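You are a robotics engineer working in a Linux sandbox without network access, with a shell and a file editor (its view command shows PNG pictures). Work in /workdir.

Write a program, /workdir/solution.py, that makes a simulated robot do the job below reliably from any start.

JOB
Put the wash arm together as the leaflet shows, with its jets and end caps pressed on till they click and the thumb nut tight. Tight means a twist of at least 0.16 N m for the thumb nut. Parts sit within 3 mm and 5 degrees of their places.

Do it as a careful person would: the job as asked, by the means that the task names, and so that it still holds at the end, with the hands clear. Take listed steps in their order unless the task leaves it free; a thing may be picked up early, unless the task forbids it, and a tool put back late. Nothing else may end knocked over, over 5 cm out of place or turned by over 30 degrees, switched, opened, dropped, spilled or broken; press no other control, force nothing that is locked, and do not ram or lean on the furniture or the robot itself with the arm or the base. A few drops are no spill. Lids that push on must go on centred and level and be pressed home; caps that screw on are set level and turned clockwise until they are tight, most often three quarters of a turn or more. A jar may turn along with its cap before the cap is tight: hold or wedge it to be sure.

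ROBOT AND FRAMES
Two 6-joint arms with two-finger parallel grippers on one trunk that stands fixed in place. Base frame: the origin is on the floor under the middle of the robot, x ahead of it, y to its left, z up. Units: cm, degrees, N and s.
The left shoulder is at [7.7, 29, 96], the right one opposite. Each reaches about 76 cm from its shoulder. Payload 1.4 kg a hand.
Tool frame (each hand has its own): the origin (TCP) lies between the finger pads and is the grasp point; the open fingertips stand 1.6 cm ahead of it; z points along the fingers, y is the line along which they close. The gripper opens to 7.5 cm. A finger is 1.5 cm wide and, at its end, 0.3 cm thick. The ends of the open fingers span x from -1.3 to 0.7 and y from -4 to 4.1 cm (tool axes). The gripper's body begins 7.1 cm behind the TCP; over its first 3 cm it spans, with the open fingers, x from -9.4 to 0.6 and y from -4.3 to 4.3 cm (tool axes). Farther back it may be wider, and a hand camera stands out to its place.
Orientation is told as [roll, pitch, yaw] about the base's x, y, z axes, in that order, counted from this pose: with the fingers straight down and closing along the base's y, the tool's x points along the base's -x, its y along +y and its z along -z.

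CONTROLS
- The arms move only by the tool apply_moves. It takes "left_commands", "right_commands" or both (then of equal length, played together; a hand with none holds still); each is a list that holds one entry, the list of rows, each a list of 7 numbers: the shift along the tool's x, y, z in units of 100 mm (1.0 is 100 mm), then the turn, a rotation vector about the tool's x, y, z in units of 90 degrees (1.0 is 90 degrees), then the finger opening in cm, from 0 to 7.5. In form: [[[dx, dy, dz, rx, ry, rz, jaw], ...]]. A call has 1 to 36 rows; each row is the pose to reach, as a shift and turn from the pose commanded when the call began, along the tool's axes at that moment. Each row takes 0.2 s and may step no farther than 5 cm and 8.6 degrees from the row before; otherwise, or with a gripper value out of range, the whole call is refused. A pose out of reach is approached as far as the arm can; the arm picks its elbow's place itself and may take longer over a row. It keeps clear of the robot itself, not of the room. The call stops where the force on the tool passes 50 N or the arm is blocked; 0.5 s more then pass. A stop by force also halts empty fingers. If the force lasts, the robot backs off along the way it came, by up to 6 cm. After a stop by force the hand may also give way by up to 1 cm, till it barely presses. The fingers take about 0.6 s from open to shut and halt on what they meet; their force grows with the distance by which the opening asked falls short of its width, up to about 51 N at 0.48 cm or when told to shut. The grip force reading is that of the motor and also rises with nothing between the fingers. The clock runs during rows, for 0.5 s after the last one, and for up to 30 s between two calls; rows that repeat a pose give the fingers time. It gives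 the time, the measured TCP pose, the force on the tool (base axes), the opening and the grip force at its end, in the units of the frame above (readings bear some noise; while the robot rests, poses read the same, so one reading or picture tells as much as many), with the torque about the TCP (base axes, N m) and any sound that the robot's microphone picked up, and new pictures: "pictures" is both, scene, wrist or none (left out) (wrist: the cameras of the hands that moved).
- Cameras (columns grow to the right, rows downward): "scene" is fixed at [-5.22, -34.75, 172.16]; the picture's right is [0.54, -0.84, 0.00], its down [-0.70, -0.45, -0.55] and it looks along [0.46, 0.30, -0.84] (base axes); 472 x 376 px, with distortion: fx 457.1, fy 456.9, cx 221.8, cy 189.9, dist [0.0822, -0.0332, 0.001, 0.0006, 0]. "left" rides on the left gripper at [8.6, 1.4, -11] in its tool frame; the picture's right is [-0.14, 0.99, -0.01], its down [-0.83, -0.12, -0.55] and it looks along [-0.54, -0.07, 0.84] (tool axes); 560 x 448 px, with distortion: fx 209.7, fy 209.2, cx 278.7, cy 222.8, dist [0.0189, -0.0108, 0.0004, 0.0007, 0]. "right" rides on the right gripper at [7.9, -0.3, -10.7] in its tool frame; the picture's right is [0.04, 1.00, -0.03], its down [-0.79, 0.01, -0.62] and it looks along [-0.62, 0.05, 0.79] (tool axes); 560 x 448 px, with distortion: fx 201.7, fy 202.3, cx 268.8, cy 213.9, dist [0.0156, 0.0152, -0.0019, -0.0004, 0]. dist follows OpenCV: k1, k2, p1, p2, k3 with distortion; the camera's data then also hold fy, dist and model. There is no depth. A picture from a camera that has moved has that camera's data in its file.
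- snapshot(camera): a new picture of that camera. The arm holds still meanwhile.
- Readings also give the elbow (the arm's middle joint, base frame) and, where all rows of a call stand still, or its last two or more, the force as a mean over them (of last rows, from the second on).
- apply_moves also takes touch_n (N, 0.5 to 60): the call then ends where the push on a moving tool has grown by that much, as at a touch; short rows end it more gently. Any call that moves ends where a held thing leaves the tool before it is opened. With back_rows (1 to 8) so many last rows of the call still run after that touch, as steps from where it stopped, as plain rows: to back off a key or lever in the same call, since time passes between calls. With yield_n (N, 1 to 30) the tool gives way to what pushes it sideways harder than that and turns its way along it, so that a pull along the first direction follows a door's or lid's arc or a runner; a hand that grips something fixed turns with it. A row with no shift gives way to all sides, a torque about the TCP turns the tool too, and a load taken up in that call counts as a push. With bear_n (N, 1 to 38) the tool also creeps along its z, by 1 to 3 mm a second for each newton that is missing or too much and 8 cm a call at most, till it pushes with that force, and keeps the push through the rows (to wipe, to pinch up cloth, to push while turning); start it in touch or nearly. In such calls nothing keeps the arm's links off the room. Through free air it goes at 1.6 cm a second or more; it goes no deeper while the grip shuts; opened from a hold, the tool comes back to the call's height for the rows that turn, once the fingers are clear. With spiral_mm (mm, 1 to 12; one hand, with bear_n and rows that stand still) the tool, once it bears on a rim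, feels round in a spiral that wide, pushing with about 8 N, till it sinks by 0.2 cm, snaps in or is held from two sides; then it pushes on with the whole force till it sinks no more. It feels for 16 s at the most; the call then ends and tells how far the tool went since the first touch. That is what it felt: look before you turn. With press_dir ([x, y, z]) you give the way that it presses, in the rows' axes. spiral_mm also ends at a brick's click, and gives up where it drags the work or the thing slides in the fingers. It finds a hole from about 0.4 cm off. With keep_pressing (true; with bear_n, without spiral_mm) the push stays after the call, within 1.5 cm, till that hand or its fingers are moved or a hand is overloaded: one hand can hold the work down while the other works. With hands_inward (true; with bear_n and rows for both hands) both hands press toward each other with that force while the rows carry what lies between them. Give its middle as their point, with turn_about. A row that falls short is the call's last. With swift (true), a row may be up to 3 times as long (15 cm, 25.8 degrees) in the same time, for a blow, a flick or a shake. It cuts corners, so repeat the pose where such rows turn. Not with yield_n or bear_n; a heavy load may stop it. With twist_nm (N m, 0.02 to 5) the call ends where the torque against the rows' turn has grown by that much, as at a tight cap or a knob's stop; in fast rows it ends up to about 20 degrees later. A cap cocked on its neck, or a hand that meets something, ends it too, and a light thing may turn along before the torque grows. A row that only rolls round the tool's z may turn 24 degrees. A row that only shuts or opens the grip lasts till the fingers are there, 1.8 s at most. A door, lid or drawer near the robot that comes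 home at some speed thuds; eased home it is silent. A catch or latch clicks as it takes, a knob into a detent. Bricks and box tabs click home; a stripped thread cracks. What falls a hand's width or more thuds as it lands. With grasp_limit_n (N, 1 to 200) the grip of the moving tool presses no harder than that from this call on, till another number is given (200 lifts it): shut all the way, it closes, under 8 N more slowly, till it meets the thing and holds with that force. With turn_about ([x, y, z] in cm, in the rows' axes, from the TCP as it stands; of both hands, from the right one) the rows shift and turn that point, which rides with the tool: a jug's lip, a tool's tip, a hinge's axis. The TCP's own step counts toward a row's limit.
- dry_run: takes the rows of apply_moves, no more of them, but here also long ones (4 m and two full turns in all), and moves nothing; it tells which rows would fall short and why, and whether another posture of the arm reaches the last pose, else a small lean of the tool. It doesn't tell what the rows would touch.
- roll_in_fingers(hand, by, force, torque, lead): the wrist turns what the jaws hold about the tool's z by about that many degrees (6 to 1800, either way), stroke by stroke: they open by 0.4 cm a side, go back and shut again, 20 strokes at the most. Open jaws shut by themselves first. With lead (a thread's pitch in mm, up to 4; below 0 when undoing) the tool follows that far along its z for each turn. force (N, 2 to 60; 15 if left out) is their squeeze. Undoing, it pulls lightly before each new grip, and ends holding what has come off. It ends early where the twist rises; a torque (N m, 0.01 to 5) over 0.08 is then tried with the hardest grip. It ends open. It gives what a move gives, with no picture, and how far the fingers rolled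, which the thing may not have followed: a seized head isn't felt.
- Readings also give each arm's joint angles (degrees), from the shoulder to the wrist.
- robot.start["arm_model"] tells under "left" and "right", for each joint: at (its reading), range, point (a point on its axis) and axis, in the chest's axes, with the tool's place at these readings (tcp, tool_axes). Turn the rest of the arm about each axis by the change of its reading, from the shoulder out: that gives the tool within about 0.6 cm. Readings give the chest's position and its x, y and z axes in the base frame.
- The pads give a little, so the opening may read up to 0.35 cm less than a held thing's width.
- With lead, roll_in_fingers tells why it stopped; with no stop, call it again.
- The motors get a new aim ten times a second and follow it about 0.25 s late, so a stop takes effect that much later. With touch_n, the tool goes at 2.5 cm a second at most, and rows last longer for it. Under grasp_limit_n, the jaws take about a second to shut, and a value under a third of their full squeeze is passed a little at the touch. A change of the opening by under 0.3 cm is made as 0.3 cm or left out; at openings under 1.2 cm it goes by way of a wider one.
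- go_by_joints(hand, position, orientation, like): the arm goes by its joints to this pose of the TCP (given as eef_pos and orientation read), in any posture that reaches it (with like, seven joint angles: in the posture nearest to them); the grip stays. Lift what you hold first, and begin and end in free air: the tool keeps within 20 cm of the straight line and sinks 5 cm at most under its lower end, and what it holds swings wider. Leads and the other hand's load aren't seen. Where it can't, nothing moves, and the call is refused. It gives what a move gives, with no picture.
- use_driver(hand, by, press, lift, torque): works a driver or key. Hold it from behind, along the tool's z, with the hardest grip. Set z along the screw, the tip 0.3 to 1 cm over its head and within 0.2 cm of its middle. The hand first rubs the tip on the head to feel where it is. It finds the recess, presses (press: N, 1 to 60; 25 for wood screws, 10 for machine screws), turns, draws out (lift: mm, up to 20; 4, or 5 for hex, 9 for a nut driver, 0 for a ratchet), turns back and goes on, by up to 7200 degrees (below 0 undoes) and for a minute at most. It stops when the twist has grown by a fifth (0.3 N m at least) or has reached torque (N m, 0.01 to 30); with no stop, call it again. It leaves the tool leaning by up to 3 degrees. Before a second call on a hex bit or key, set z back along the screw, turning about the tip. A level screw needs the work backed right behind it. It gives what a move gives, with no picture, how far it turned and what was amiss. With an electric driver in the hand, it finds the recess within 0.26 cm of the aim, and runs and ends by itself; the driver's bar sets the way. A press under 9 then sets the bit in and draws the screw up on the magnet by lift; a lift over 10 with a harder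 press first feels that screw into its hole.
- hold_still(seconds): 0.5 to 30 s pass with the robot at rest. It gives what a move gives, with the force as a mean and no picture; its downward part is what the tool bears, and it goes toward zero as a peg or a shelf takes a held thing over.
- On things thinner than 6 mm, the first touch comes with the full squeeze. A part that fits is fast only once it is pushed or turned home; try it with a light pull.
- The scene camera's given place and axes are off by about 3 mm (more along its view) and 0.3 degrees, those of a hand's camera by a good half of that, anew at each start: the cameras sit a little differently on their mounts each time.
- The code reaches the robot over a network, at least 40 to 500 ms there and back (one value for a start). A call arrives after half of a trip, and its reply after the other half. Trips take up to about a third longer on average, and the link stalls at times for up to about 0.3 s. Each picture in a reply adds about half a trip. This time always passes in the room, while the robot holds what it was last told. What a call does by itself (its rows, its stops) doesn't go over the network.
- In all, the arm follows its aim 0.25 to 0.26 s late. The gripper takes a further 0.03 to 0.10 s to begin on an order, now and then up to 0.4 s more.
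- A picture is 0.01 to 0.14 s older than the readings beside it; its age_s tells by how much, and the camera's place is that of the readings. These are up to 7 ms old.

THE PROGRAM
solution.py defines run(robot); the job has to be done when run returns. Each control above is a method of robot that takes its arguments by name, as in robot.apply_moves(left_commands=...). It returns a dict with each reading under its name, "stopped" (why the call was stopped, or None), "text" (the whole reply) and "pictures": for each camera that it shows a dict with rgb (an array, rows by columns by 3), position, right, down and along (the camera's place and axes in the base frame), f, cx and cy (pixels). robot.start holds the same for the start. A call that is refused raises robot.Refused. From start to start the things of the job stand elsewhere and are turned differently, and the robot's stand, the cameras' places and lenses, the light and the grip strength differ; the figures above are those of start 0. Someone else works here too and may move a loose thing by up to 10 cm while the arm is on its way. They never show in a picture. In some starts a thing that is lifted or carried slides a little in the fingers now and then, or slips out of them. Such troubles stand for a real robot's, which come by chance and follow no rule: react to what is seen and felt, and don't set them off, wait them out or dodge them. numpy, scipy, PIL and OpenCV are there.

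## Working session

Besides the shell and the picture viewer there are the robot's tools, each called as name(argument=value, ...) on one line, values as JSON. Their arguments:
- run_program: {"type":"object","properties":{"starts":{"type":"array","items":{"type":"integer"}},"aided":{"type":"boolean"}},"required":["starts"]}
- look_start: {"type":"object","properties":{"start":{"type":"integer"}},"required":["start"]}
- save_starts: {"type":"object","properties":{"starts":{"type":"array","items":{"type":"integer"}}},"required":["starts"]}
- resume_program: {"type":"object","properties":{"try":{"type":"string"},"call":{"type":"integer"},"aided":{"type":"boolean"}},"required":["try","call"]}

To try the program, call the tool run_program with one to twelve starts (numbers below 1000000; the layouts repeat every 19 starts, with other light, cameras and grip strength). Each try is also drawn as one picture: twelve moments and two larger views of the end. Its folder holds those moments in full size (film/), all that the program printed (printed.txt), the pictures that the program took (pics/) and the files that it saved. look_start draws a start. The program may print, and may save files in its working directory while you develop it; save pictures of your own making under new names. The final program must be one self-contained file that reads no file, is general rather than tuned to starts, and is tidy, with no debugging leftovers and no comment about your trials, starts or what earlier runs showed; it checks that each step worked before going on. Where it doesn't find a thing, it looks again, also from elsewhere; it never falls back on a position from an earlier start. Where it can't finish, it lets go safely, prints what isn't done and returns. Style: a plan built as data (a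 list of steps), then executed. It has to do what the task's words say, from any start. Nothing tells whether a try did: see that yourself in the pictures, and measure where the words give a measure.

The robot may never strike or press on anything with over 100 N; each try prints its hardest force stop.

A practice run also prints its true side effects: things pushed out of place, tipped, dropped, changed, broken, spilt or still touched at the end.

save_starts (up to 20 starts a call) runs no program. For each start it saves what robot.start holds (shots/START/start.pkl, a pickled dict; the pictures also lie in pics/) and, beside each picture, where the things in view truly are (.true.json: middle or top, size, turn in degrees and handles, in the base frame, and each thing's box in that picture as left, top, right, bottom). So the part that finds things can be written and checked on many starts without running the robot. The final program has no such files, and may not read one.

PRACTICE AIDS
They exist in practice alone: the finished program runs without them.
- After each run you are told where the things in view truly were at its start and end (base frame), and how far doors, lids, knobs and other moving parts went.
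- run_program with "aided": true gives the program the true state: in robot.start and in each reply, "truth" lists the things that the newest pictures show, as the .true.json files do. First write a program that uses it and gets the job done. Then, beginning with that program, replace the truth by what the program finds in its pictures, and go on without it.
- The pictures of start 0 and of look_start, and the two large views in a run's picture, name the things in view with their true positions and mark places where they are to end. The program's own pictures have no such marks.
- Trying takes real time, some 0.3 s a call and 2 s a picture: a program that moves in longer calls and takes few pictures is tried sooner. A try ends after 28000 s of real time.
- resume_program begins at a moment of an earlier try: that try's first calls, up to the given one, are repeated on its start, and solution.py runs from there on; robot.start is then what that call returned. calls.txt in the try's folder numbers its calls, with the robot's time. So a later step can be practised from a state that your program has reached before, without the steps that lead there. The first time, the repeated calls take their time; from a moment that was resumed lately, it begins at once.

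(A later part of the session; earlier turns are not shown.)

run_program(starts=[53,54,55,56,57,58,59,60,62,4021,77315,250008])

```text
start 53: the program ran to its end; ended at 1716 s after 750 calls; force stops 0; side effects: none; picture: runs/034_start53/film.png
truly, at the start (base frame, cm): wash arm middle [48.5, 0.5, 78.0], turned 48.0 degrees; bearing sleeve middle [41.0, 30.9, 74.9], turned -30.0 degrees; rinse arm middle [48.7, 37.9, 74.8], turned 77.0 degrees; thrust ring middle [51.6, 18.4, 74.1], turned -147.0 degrees; wash jet middle [44.5, -25.3, 74.8], turned -14.0 degrees; wash jet middle [45.2, -33.8, 74.8], turned -108.0 degrees; wash jet middle [46.4, -31.0, 74.8], turned 62.0 degrees; wash jet middle [55.3, -23.2, 74.8], turned 75.0 degrees; wash jet middle [55.8, -26.5, 74.8], turned -27.0 degrees; wash jet middle [64.1, -30.2, 74.8], turned -104.0 degrees; wide jet middle [49.5, -28.7, 74.8], turned 119.0 degrees; wide jet middle [59.6, -31.3, 74.8], turned 171.0 degrees; end cap middle [51.4, -21.0, 74.7], turned -175.0 degrees; end cap middle [63.5, -24.6, 74.7], turned -170.0 degrees; thumb nut middle [58.6, 29.9, 74.7], turned 174.0 degrees; rinse arm tray middle [48.2, 35.6, 74.1], turned -89.0 degrees
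truly, at the end (base frame, cm): wash arm middle [48.4, 0.5, 78.0], turned 48.0 degrees; bearing sleeve middle [48.4, 0.5, 77.2], turned -67.0 degrees; rinse arm middle [48.5, 0.5, 79.3], turned 49.0 degrees; thrust ring middle [48.4, 0.5, 80.3], turned -168.0 degrees; wash jet middle [51.8, 4.2, 76.3], turned 27.0 degrees; wash jet middle [55.5, 8.3, 76.3], turned -48.0 degrees; wash jet middle [53.7, 6.2, 76.3], turned 82.0 degrees; wash jet middle [45.1, -3.3, 76.3], turned 43.0 degrees; wash jet middle [43.2, -5.3, 76.3], turned -56.0 degrees; wash jet middle [41.4, -7.3, 76.3], turned -86.0 degrees; wide jet middle [39.6, -9.3, 76.3], turned 61.0 degrees; wide jet middle [57.3, 10.3, 76.3], turned -133.0 degrees; end cap middle [59.4, 12.6, 76.2], turned -130.0 degrees; end cap middle [37.5, -11.7, 76.2], turned -171.0 degrees; thumb nut middle [48.4, 0.5, 81.9], turned 138.0 degrees; rinse arm tray middle [48.2, 35.6, 74.1], turned -89.0 degrees
wash jet: the wash jet isn't where it was
The thumb nut stood a twist of 0.39 N m.
All steps are done.

start 54: the program ran to its end; ended at 1643 s after 670 calls; force stops 0; side effects: none; picture: runs/034_start54/film.png
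truly, at the start (base frame, cm): wash arm middle [45.3, 16.8, 78.3], turned -85.0 degrees; bearing sleeve middle [28.2, 43.2, 75.2], turned 71.0 degrees; rinse arm middle [35.1, 52.6, 75.1], turned 119.0 degrees; thrust ring middle [60.6, -9.9, 74.7], turned 128.0 degrees; wash jet middle [56.8, -16.4, 75.1], turned -134.0 degrees; wash jet middle [45.3, -22.2, 75.1], turned 59.0 degrees; wash jet middle [45.6, -13.8, 75.1], turned -149.0 degrees; wash jet middle [54.7, -5.7, 75.1], turned -21.0 degrees; wash jet middle [44.5, -8.0, 75.1], turned -171.0 degrees; wash jet middle [60.9, -16.0, 75.1], turned 125.0 degrees; wide jet middle [48.9, -12.5, 75.1], turned -4.0 degrees; wide jet middle [57.1, -10.6, 75.1], turned -22.0 degrees; end cap middle [50.1, -8.2, 74.9], turned 84.0 degrees; end cap middle [36.7, 43.2, 74.9], turned 19.0 degrees; thumb nut middle [46.7, 48.1, 75.0], turned 169.0 degrees; rinse arm tray middle [37.7, 48.2, 74.4], turned -78.0 degrees
truly, at the end (base frame, cm): wash arm middle [45.1, 16.7, 78.3], turned -86.0 degrees; bearing sleeve middle [45.1, 16.8, 77.5], turned -8.0 degrees; rinse arm middle [45.1, 16.7, 79.5], turned 95.0 degrees; thrust ring middle [45.1, 16.7, 80.6], turned -174.0 degrees; wash jet middle [45.5, 11.7, 76.6], turned -55.0 degrees; wash jet middle [44.3, 27.2, 76.6], turned 132.0 degrees; wash jet middle [44.5, 24.5, 76.6], turned -73.0 degrees; wash jet middle [45.7, 9.0, 76.6], turned -33.0 degrees; wash jet middle [44.7, 21.8, 76.6], turned -124.0 degrees; wash jet middle [45.9, 6.3, 76.6], turned 123.0 degrees; wide jet middle [44.0, 29.9, 76.6], turned 66.0 degrees; wide jet middle [46.1, 3.6, 76.6], turned -34.0 degrees; end cap middle [46.4, 0.4, 76.5], turned 65.0 degrees; end cap middle [43.8, 33.0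, 76.5], turned -2.0 degrees; thumb nut middle [45.1, 16.7, 82.2], turned 165.0 degrees; rinse arm tray middle [37.7, 48.2, 74.4], turned -78.0 degrees
The thumb nut stood a twist of 0.47 N m.
All steps are done.

start 55: the program ran to its end; ended at 1399 s after 608 calls; force stops 0; side effects: none; picture: runs/034_start55/film.png
truly, at the start (base frame, cm): wash arm middle [41.2, 15.6, 78.7], turned -100.0 degrees; bearing sleeve middle [33.7, -11.3, 76.0], turned 133.0 degrees; rinse arm middle [45.1, 47.7, 75.9], turned 63.0 degrees; thrust ring middle [40.7, -19.1, 75.6], turned -137.0 degrees; wash jet middle [37.6, -16.1, 75.8], turned -47.0 degrees; wash jet middle [28.5, -9.8, 75.8], turned -43.0 degrees; wash jet middle [30.2, -14.0, 75.8], turned -65.0 degrees; wash jet middle [36.8, -20.2, 75.8], turned 114.0 degrees; wash jet middle [26.0, -13.8, 75.8], turned -122.0 degrees; wash jet middle [42.7, -23.7, 75.8], turned -145.0 degrees; wide jet middle [25.1, -21.0, 75.8], turned 143.0 degrees; wide jet middle [37.6, -9.8, 75.8], turned 96.0 degrees; end cap middle [32.4, 45.8, 75.7], turned 137.0 degrees; end cap middle [42.5, 41.4, 75.7], turned 66.0 degrees; thumb nut middle [50.0, 40.1, 75.8], turned 66.0 degrees; jet tray middle [34.4, -16.9, 75.2], turned -103.0 degrees
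truly, at the end (base frame, cm): wash arm middle [40.9, 15.6, 78.7], turned -99.0 degrees; bearing sleeve middle [40.9, 15.5, 78.1], turned 167.0 degrees; rinse arm middle [40.9, 15.6, 79.9], turned 81.0 degrees; thrust ring middle [40.8, 15.6, 80.9], turned -118.0 degrees; wash jet middle [42.0, 22.5, 77.2], turned -1.0 degrees; wash jet middle [41.6, 20.1, 77.2], turned 17.0 degrees; wash jet middle [39.4, 6.1, 77.2], turned -130.0 degrees; wash jet middle [40.2, 11.0, 77.2], turned 118.0 degrees; wash jet middle [42.4, 25.0, 77.2], turned -50.0 degrees; wash jet middle [39.8, 8.6, 77.2], turned -153.0 degrees; wide jet middle [39.0, 3.7, 77.2], turned 92.0 degrees; wide jet middle [42.8, 27.4, 77.2], turned 144.0 degrees; end cap middle [38.6, 0.8, 77.1], turned 80.0 degrees; end cap middle [43.2, 30.3, 77.1], turned 32.0 degrees; thumb nut middle [40.9, 15.6, 82.3], turned 87.0 degrees; jet tray middle [34.4, -16.9, 75.2], turned -103.0 degrees
wide jet: the wide jet isn't where it was
The thumb nut stood a twist of 0.34 N m.
All steps are done.

start 56: the program ran to its end; ended at 1490 s after 623 calls; force stops 0; side effects: none; picture: runs/034_start56/film.png
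truly, at the start (base frame, cm): wash arm middle [47.2, 3.9, 78.0], turned -75.0 degrees; bearing sleeve middle [33.7, -15.0, 75.3], turned 150.0 degrees; rinse arm middle [48.6, 46.1, 75.2], turned 81.0 degrees; thrust ring middle [47.0, 31.4, 74.9], turned -129.0 degrees; wash jet middle [28.7, -15.5, 75.1], turned 92.0 degrees; wash jet middle [28.3, -28.9, 75.1], turned -90.0 degrees; wash jet middle [41.0, -20.6, 75.1], turned 10.0 degrees; wash jet middle [42.2, -17.6, 75.1], turned -79.0 degrees; wash jet middle [28.7, -24.2, 75.1], turned 6.0 degrees; wash jet middle [35.2, -21.5, 75.1], turned -110.0 degrees; wide jet middle [38.4, -29.1, 75.1], turned -124.0 degrees; wide jet middle [44.1, -28.3, 75.1], turned 68.0 degrees; end cap middle [36.7, 37.5, 75.0], turned 123.0 degrees; end cap middle [46.7, -22.1, 75.0], turned -116.0 degrees; thumb nut middle [52.9, 32.9, 75.1], turned -7.0 degrees; jet tray middle [37.4, -23.1, 74.5], turned -98.0 degrees
truly, at the end (base frame, cm): wash arm middle [46.9, 4.0, 78.0], turned -78.0 degrees; bearing sleeve middle [46.9, 4.0, 77.3], turned 144.0 degrees; rinse arm middle [46.9, 4.0, 79.2], turned 103.0 degrees; thrust ring middle [46.9, 4.0, 80.1], turned -145.0 degrees; wash jet middle [45.9, 8.4, 76.5], turned 154.0 degrees; wash jet middle [48.8, -5.3, 76.5], turned -140.0 degrees; wash jet middle [47.8, -0.5, 76.5], turned 11.0 degrees; wash jet middle [44.9, 13.2, 76.5], turned -4.0 degrees; wash jet middle [48.3, -2.9, 76.5], turned -39.0 degrees; wash jet middle [45.4, 10.8, 76.5], turned -99.0 degrees; wide jet middle [49.3, -7.7, 76.5], turned -116.0 degrees; wide jet middle [44.4, 15.6, 76.5], turned 164.0 degrees; end cap middle [43.8, 18.4, 76.4], turned 118.0 degrees; end cap middle [49.9, -10.5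, 76.4], turned -119.0 degrees; thumb nut middle [46.9, 4.0, 81.5], turned -132.0 degrees; jet tray middle [37.4, -23.1, 74.5], turned -98.0 degrees
The thumb nut stood a twist of 0.45 N m.
All steps are done.

start 57: the program ran to its end; ended at 1735 s after 728 calls; force stops 0; side effects: none; picture: runs/034_start57/film.png
truly, at the start (base frame, cm): wash arm middle [54.6, 6.7, 78.5], turned -98.0 degrees; bearing sleeve middle [46.8, 35.9, 75.6], turned -77.0 degrees; rinse arm middle [60.2, 40.5, 75.6], turned 61.0 degrees; thrust ring middle [56.5, 31.3, 75.2], turned 130.0 degrees; wash jet middle [44.1, -17.5, 75.5], turned -130.0 degrees; wash jet middle [56.2, -28.6, 75.5], turned 95.0 degrees; wash jet middle [47.7, -23.1, 75.5], turned 178.0 degrees; wash jet middle [54.5, -19.9, 75.5], turned 46.0 degrees; wash jet middle [44.7, -28.6, 75.5], turned 125.0 degrees; wash jet middle [45.0, -21.4, 75.5], turned -50.0 degrees; wide jet middle [53.8, -26.3, 75.5], turned -11.0 degrees; wide jet middle [59.7, -28.5, 75.5], turned 50.0 degrees; end cap middle [48.2, -18.2, 75.4], turned -3.0 degrees; end cap middle [60.3, -24.4, 75.4], turned 65.0 degrees; thumb nut middle [63.3, 33.9, 75.5], turned -29.0 degrees; rinse arm tray middle [57.3, 37.6, 74.9], turned -100.0 degrees
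truly, at the end (base frame, cm): wash arm middle [54.5, 6.8, 78.5], turned -98.0 degrees; bearing sleeve middle [54.5, 6.7, 77.8], turned -111.0 degrees; rinse arm middle [54.4, 6.7, 79.6], turned 82.0 degrees; thrust ring middle [54.4, 6.7, 80.6], turned 103.0 degrees; wash jet middle [55.1, 11.4, 76.9], turned -88.0 degrees; wash jet middle [55.9, 16.4, 76.9], turned 156.0 degrees; wash jet middle [53.8, 2.1, 76.9], turned -172.0 degrees; wash jet middle [55.5, 13.9, 76.9], turned 94.0 degrees; wash jet middle [53.0, -2.9, 76.9], turned 122.0 degrees; wash jet middle [53.4, -0.4, 76.9], turned -31.0 degrees; wide jet middle [56.2, 18.9, 76.9], turned 54.0 degrees; wide jet middle [52.7, -5.4, 76.9], turned 46.0 degrees; end cap middle [56.7, 21.8, 76.8], turned 53.0 degrees; end cap middle [52.3, -8.3, 76.8], turned 53.0 degrees; thumb nut middle [54.5, 6.8, 82.1], turned 144.0 degrees; jet tray middle [52.2, -23.6, 74.9], turned -90.0 degrees
wash jet: the wash jet isn't where it was
The thumb nut stood a twist of 0.27 N m.
All steps are done.

start 58: the program ran to its end; ended at 1553 s after 665 calls; force stops 0; side effects: none; picture: runs/034_start58/film.png
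truly, at the start (base frame, cm): wash arm middle [47.3, 18.6, 77.6], turned -74.0 degrees; bearing sleeve middle [29.2, 42.9, 74.9], turned -100.0 degrees; rinse arm middle [41.3, 50.1, 74.8], turned 103.0 degrees; thrust ring middle [59.2, -8.1, 74.5], turned -14.0 degrees; wash jet middle [52.5, -14.8, 74.7], turned -28.0 degrees; wash jet middle [40.8, -15.0, 74.7], turned -163.0 degrees; wash jet middle [45.6, -11.1, 74.7], turned -131.0 degrees; wash jet middle [52.0, -7.0, 74.7], turned 170.0 degrees; wash jet middle [53.9, -12.0, 74.7], turned -163.0 degrees; wash jet middle [57.7, -13.3, 74.7], turned -116.0 degrees; wide jet middle [41.5, -18.0, 74.7], turned 63.0 degrees; wide jet middle [39.3, -6.2, 74.7], turned 128.0 degrees; end cap middle [47.5, -8.1, 74.6], turned -150.0 degrees; end cap middle [38.6, 43.6, 74.6], turned -91.0 degrees; thumb nut middle [47.1, 45.4, 74.7], turned 37.0 degrees; rinse arm tray middle [40.2, 48.2, 74.1], turned -83.0 degrees
truly, at the end (base frame, cm): wash arm middle [47.1, 19.0, 77.6], turned -74.0 degrees; bearing sleeve middle [47.0, 18.9, 76.9], turned -175.0 degrees; rinse arm middle [47.0, 18.9, 78.7], turned 106.0 degrees; thrust ring middle [47.0, 19.0, 79.6], turned 46.0 degrees; wash jet middle [44.5, 27.9, 76.0], turned 33.0 degrees; wash jet middle [45.9, 23.3, 76.0], turned -105.0 degrees; wash jet middle [45.2, 25.6, 76.0], turned -56.0 degrees; wash jet middle [49.0, 12.3, 76.0], turned -116.0 degrees; wash jet middle [48.3, 14.6, 76.0], turned -86.0 degrees; wash jet middle [49.6, 10.0, 76.0], turned -38.0 degrees; wide jet middle [50.3, 7.6, 76.0], turned 140.0 degrees; wide jet middle [43.9, 30.3, 76.0], turned -171.0 degrees; end cap middle [51.0, 4.9, 75.9], turned -135.0 degrees; end cap middle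 [43.1, 33.0, 75.9], turned -95.0 degrees; thumb nut middle [47.1, 19.0, 81.0], turned 138.0 degrees; rinse arm tray middle [40.2, 48.2, 74.1], turned -83.0 degrees
wash jet: the wash jet isn't where it was
The thumb nut stood a twist of 0.37 N m.
All steps are done.

start 59: the program ran to its end; ended at 2406 s after 922 calls; force stops 0; side effects: none; picture: runs/034_start59/film.png
truly, at the start (base frame, cm): wash arm middle [50.8, 5.1, 79.2], turned 124.0 degrees; bearing sleeve middle [59.9, 34.8, 76.2], turned 95.0 degrees; rinse arm middle [59.3, 42.8, 76.1], turned 100.0 degrees; thrust ring middle [54.0, -25.9, 75.7], turned 128.0 degrees; wash jet middle [39.1, -18.1, 76.1], turned 53.0 degrees; wash jet middle [49.6, -27.2, 76.1], turned -10.0 degrees; wash jet middle [44.2, -20.1, 76.1], turned -132.0 degrees; wash jet middle [50.9, -17.0, 76.1], turned -40.0 degrees; wash jet middle [50.2, -21.3, 76.1], turned 17.0 degrees; wash jet middle [53.6, -32.1, 76.1], turned 76.0 degrees; wide jet middle [36.5, -21.2, 76.1], turned -154.0 degrees; wide jet middle [37.4, -24.6, 76.1], turned -97.0 degrees; end cap middle [42.7, -15.7, 75.9], turned -27.0 degrees; end cap middle [50.4, 36.8, 75.9], turned 47.0 degrees; thumb nut middle [69.6, 36.0, 76.0], turned 68.0 degrees; jet tray middle [46.5, -22.6, 75.4], turned -100.0 degrees
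truly, at the end (base frame, cm): wash arm middle [49.1, 3.9, 79.2], turned 118.0 degrees; bearing sleeve middle [49.1, 3.9, 78.5], turned 87.0 degrees; rinse arm middle [49.1, 3.9, 80.4], turned 118.0 degrees; thrust ring middle [49.1, 4.0, 81.5], turned 161.0 degrees; wash jet middle [46.8, 8.3, 77.5], turned 70.0 degrees; wash jet middle [51.4, -0.4, 77.5], turned 13.0 degrees; wash jet middle [45.5, 10.6, 77.5], turned -123.0 degrees; wash jet middle [44.3, 13.0, 77.5], turned -53.0 degrees; wash jet middle [52.6, -2.8, 77.5], turned 30.0 degrees; wash jet middle [53.9, -5.1, 77.5], turned 101.0 degrees; wide jet middle [43.0, 15.3, 77.5], turned -65.0 degrees; wide jet middle [55.2, -7.5, 77.5], turned -78.0 degrees; end cap middle [56.6, -10.2, 77.4], turned -25.0 degrees; end cap middle [41.6, 18.0, 77.4], turned 66.0 degrees; thumb nut middle [49.1, 3.9, 83.0], turned -94.0 degrees; jet tray middle [46.5, -22.6, 75.4], turned -100.0 degrees
wash jet: the wash jet isn't where it was
wide jet: the wide jet doesn't find its seat
bearing sleeve: the bearing sleeve lies another way than it seemed to
bearing sleeve: the bearing sleeve isn't where it was
The thumb nut stood a twist of 0.32 N m.
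All steps are done.

start 60: the program ran to its end; ended at 1672 s after 658 calls; force stops 0; side effects: none; picture: runs/034_start60/film.png
truly, at the start (base frame, cm): wash arm middle [47.0, 23.6, 77.6], turned -90.0 degrees; bearing sleeve middle [30.9, 46.3, 74.9], turned -137.0 degrees; rinse arm middle [35.3, 56.4, 74.8], turned 104.0 degrees; thrust ring middle [46.9, -0.3, 74.5], turned 170.0 degrees; wash jet middle [41.8, -1.1, 74.8], turned -156.0 degrees; wash jet middle [42.5, -16.0, 74.8], turned -40.0 degrees; wash jet middle [47.4, -10.4, 74.8], turned -151.0 degrees; wash jet middle [52.0, -1.5, 74.8], turned -131.0 degrees; wash jet middle [51.6, -7.9, 74.8], turned -21.0 degrees; wash jet middle [55.7, -11.6, 74.8], turned -3.0 degrees; wide jet middle [44.1, -7.4, 74.8], turned 54.0 degrees; wide jet middle [60.9, -12.9, 74.8], turned 20.0 degrees; end cap middle [42.1, 49.9, 74.7], turned -90.0 degrees; end cap middle [60.5, -7.3, 74.7], turned 97.0 degrees; thumb nut middle [46.2, 54.5, 74.7], turned -33.0 degrees; jet tray middle [51.2, -7.5, 74.2], turned -83.0 degrees
truly, at the end (base frame, cm): wash arm middle [46.9, 23.7, 77.6], turned -92.0 degrees; bearing sleeve middle [46.9, 23.7, 76.9], turned 150.0 degrees; rinse arm middle [46.9, 23.7, 78.7], turned 88.0 degrees; thrust ring middle [46.9, 23.7, 79.6], turned -164.0 degrees; wash jet middle [47.1, 28.2, 76.0], turned -120.0 degrees; wash jet middle [47.2, 33.0, 76.0], turned 33.0 degrees; wash jet middle [46.7, 19.3, 76.0], turned -86.0 degrees; wash jet middle [47.2, 30.6, 76.0], turned -98.0 degrees; wash jet middle [46.6, 16.9, 76.0], turned 41.0 degrees; wash jet middle [46.5, 14.5, 76.0], turned 60.0 degrees; wide jet middle [47.3, 35.4, 76.0], turned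 104.0 degrees; wide jet middle [46.4, 12.1, 76.0], turned 78.0 degrees; end cap middle [47.4, 38.2, 76.0], turned -125.0 degrees; end cap middle [46.3, 9.3, 76.0], turned 162.0 degrees; thumb nut middle [46.9, 23.7, 81.0], turned 111.0 degrees; rinse arm tray middle [39.3, 53.2, 74.2], turned -61.0 degrees
The thumb nut stood a twist of 0.44 N m.
All steps are done.

start 62: the program ran to its end; ended at 1780 s after 779 calls; force stops 0; side effects: none; picture: runs/034_start62/film.png
truly, at the start (base frame, cm): wash arm middle [50.3, 18.0, 77.9], turned -63.0 degrees; bearing sleeve middle [50.7, -11.4, 74.8], turned -134.0 degrees; rinse arm middle [42.0, 50.4, 74.7], turned -98.0 degrees; thrust ring middle [62.6, -15.0, 74.3], turned 18.0 degrees; wash jet middle [41.7, -11.7, 74.6], turned 106.0 degrees; wash jet middle [42.3, -25.1, 74.6], turned -122.0 degrees; wash jet middle [43.4, -15.8, 74.6], turned 71.0 degrees; wash jet middle [53.8, -12.8, 74.6], turned 112.0 degrees; wash jet middle [54.9, -18.9, 74.6], turned 115.0 degrees; wash jet middle [60.4, -21.7, 74.6], turned 10.0 degrees; wide jet middle [50.2, -15.9, 74.6], turned 161.0 degrees; wide jet middle [55.6, -23.7, 74.6], turned -23.0 degrees; end cap middle [29.9, 45.1, 74.5], turned 81.0 degrees; end cap middle [42.1, 42.8, 74.5], turned -84.0 degrees; thumb nut middle [48.8, 43.1, 74.5], turned -19.0 degrees; rinse arm tray middle [40.6, 47.1, 73.9], turned -97.0 degrees
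truly, at the end (base frame, cm): wash arm middle [50.1, 18.0, 77.9], turned -62.0 degrees; bearing sleeve middle [50.1, 18.0, 77.1], turned -70.0 degrees; rinse arm middle [50.1, 18.0, 79.2], turned -62.0 degrees; thrust ring middle [50.1, 17.9, 80.3], turned 78.0 degrees; wash jet middle [47.7, 22.6, 76.1], turned 161.0 degrees; wash jet middle [45.1, 27.5, 76.1], turned -32.0 degrees; wash jet middle [46.4, 25.0, 76.1], turned 161.0 degrees; wash jet middle [53.8, 10.9, 76.1], turned 172.0 degrees; wash jet middle [52.5, 13.4, 76.1], turned -153.0 degrees; wash jet middle [55.1, 8.5, 76.1], turned 66.0 degrees; wide jet middle [43.8, 30.0, 76.1], turned -117.0 degrees; wide jet middle [56.4, 6.0, 76.1], turned 21.0 degrees; end cap middle [57.9, 3.2, 76.0], turned -22.0 degrees; end cap middle [42.3, 32.8, 76.0], turned -83.0 degrees; thumb nut middle [50.1, 18.0, 81.9], turned -127.0 degrees; rinse arm tray middle [40.6, 47.1, 73.9], turned -97.0 degrees
wash jet: the wash jet isn't where it was
The thumb nut stood a twist of 0.50 N m.
All steps are done.

start 4021: the program ran to its end; ended at 1672 s after 682 calls; force stops 0; side effects: none; picture: runs/034_start4021/film.png
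truly, at the start (base frame, cm): wash arm middle [46.9, 10.6, 79.1], turned 71.0 degrees; bearing sleeve middle [47.4, -12.4, 76.0], turned 127.0 degrees; rinse arm middle [42.2, 45.6, 75.9], turned 112.0 degrees; thrust ring middle [61.0, -16.9, 75.5], turned -87.0 degrees; wash jet middle [60.0, -23.4, 75.8], turned -87.0 degrees; wash jet middle [44.6, -23.1, 75.8], turned 128.0 degrees; wash jet middle [49.7, -18.1, 75.8], turned -18.0 degrees; wash jet middle [53.2, -16.0, 75.8], turned 24.0 degrees; wash jet middle [53.9, -21.1, 75.8], turned -31.0 degrees; wash jet middle [41.6, -22.0, 75.8], turned -52.0 degrees; wide jet middle [55.7, -25.1, 75.8], turned 57.0 degrees; wide jet middle [41.2, -13.6, 75.8], turned -121.0 degrees; end cap middle [36.1, 35.9, 75.7], turned 83.0 degrees; end cap middle [42.8, 36.8, 75.7], turned 25.0 degrees; thumb nut middle [54.3, 42.1, 75.8], turned 12.0 degrees; rinse arm tray middle [44.8, 40.7, 75.1], turned -68.0 degrees
truly, at the end (base frame, cm): wash arm middle [46.8, 10.6, 79.1], turned 71.0 degrees; bearing sleeve middle [46.8, 10.5, 78.3], turned 172.0 degrees; rinse arm middle [46.8, 10.6, 80.4], turned 71.0 degrees; thrust ring middle [46.8, 10.5, 81.5], turned -46.0 degrees; wash jet middle [43.3, 0.5, 77.3], turned -100.0 degrees; wash jet middle [44.2, 3.1, 77.3], turned 114.0 degrees; wash jet middle [50.3, 20.6, 77.3], turned 35.0 degrees; wash jet middle [48.5, 15.4, 77.3], turned 84.0 degrees; wash jet middle [49.4, 18.0, 77.3], turned 23.0 degrees; wash jet middle [45.1, 5.7, 77.3], turned -67.0 degrees; wide jet middle [42.4, -2.1, 77.3], turned 45.0 degrees; wide jet middle [51.2, 23.2, 77.3], turned -93.0 degrees; end cap middle [41.3, -5.1, 77.2], turned 56.0 degrees; end cap middle [52.2, 26.2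, 77.2], turned -6.0 degrees; thumb nut middle [46.8, 10.6, 83.0], turned -164.0 degrees; rinse arm tray middle [44.8, 40.7, 75.1], turned -68.0 degrees
wash jet: the wash jet isn't where it was
end cap: the end cap isn't where it was
The thumb nut stood a twist of 0.62 N m.
All steps are done.

start 77315: the program ran to its end; ended at 1704 s after 779 calls; force stops 0; side effects: none; picture: runs/034_start77315/film.png
truly, at the start (base frame, cm): wash arm middle [48.5, 20.8, 77.7], turned -99.0 degrees; bearing sleeve middle [44.4, -5.2, 74.7], turned 133.0 degrees; rinse arm middle [46.8, 54.9, 74.6], turned -80.0 degrees; thrust ring middle [46.7, 45.2, 74.2], turned 151.0 degrees; wash jet middle [38.9, -8.0, 74.5], turned 158.0 degrees; wash jet middle [36.3, -18.6, 74.5], turned -89.0 degrees; wash jet middle [42.7, -14.4, 74.5], turned -135.0 degrees; wash jet middle [49.6, -9.3, 74.5], turned -12.0 degrees; wash jet middle [46.5, -12.6, 74.5], turned -12.0 degrees; wash jet middle [48.5, -16.9, 74.5], turned -120.0 degrees; wide jet middle [37.8, -13.0, 74.5], turned 3.0 degrees; wide jet middle [52.8, -17.4, 74.5], turned 169.0 degrees; end cap middle [39.2, 44.4, 74.4], turned 32.0 degrees; end cap middle [55.8, -13.3, 74.4], turned -11.0 degrees; thumb nut middle [56.0, 51.3, 74.4], turned 27.0 degrees; jet tray middle [45.9, -12.7, 73.8], turned -102.0 degrees
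truly, at the end (base frame, cm): wash arm middle [48.4, 20.9, 77.7], turned -99.0 degrees; bearing sleeve middle [48.4, 20.9, 77.0], turned 160.0 degrees; rinse arm middle [48.4, 20.9, 79.0], turned -98.0 degrees; thrust ring middle [48.3, 20.9, 80.0], turned 118.0 degrees; wash jet middle [49.1, 25.9, 76.0], turned -159.0 degrees; wash jet middle [49.5, 28.6, 76.0], turned -33.0 degrees; wash jet middle [50.0, 31.2, 76.0], turned -96.0 degrees; wash jet middle [47.6, 16.0, 76.0], turned 47.0 degrees; wash jet middle [46.8, 10.6, 76.0], turned 45.0 degrees; wash jet middle [47.2, 13.3, 76.0], turned -53.0 degrees; wide jet middle [50.4, 33.9, 76.0], turned 46.0 degrees; wide jet middle [46.3, 7.9, 76.0], turned -161.0 degrees; end cap middle [50.9, 37.0, 75.9], turned 4.0 degrees; end cap middle [45.9, 4.8, 75.9], turned 59.0 degrees; thumb nut middle [48.4, 20.9, 81.6], turned 128.0 degrees; jet tray middle [45.9, -12.7, 73.8], turned -102.0 degrees
end cap: the end cap doesn't find its seat
The thumb nut stood a twist of 0.61 N m.
All steps are done.

start 250008: the program ran to its end; ended at 1453 s after 629 calls; force stops 0; side effects: none; picture: runs/034_start250008/film.png
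truly, at the start (base frame, cm): wash arm middle [46.3, 27.8, 78.2], turned -57.0 degrees; bearing sleeve middle [26.4, 52.3, 75.5], turned 5.0 degrees; rinse arm middle [34.5, 63.1, 75.4], turned 92.0 degrees; thrust ring middle [53.1, -4.3, 75.1], turned 77.0 degrees; wash jet middle [53.4, -9.3, 75.3], turned 53.0 degrees; wash jet middle [38.7, -13.2, 75.3], turned -151.0 degrees; wash jet middle [37.1, -8.3, 75.3], turned 97.0 degrees; wash jet middle [43.6, -5.1, 75.3], turned -20.0 degrees; wash jet middle [48.1, -3.7, 75.3], turned 124.0 degrees; wash jet middle [57.5, -10.1, 75.3], turned 5.0 degrees; wide jet middle [49.6, -0.7, 75.3], turned -146.0 degrees; wide jet middle [38.8, -3.3, 75.3], turned 59.0 degrees; end cap middle [42.5, 0.3, 75.3], turned -111.0 degrees; end cap middle [33.1, 52.3, 75.3], turned 50.0 degrees; thumb nut middle [43.1, 51.8, 75.3], turned 114.0 degrees; rinse arm tray middle [35.9, 57.1, 74.7], turned -91.0 degrees
truly, at the end (base frame, cm): wash arm middle [46.0, 27.8, 78.2], turned -57.0 degrees; bearing sleeve middle [46.0, 27.8, 77.6], turned -60.0 degrees; rinse arm middle [46.0, 27.8, 79.4], turned 123.0 degrees; thrust ring middle [46.0, 27.7, 80.4], turned 122.0 degrees; wash jet middle [49.8, 21.9, 76.7], turned 151.0 degrees; wash jet middle [48.5, 24.0, 76.7], turned -77.0 degrees; wash jet middle [43.5, 31.6, 76.7], turned 165.0 degrees; wash jet middle [42.1, 33.7, 76.7], turned 58.0 degrees; wash jet middle [40.8, 35.7, 76.7], turned -172.0 degrees; wash jet middle [51.2, 19.8, 76.7], turned 98.0 degrees; wide jet middle [52.5, 17.8, 76.7], turned -79.0 degrees; wide jet middle [39.4, 37.8, 76.7], turned 133.0 degrees; end cap middle [37.9, 40.2, 76.6], turned -38.0 degrees; end cap middle [54.1, 15.4, 76.6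], turned -22.0 degrees; thumb nut middle [46.0, 27.8, 81.8], turned 171.0 degrees; rinse arm tray middle [35.9, 57.1, 74.7], turned -91.0 degrees
wash jet: the wash jet isn't where it was
The thumb nut stood a twist of 0.49 N m.
All steps are done.
```

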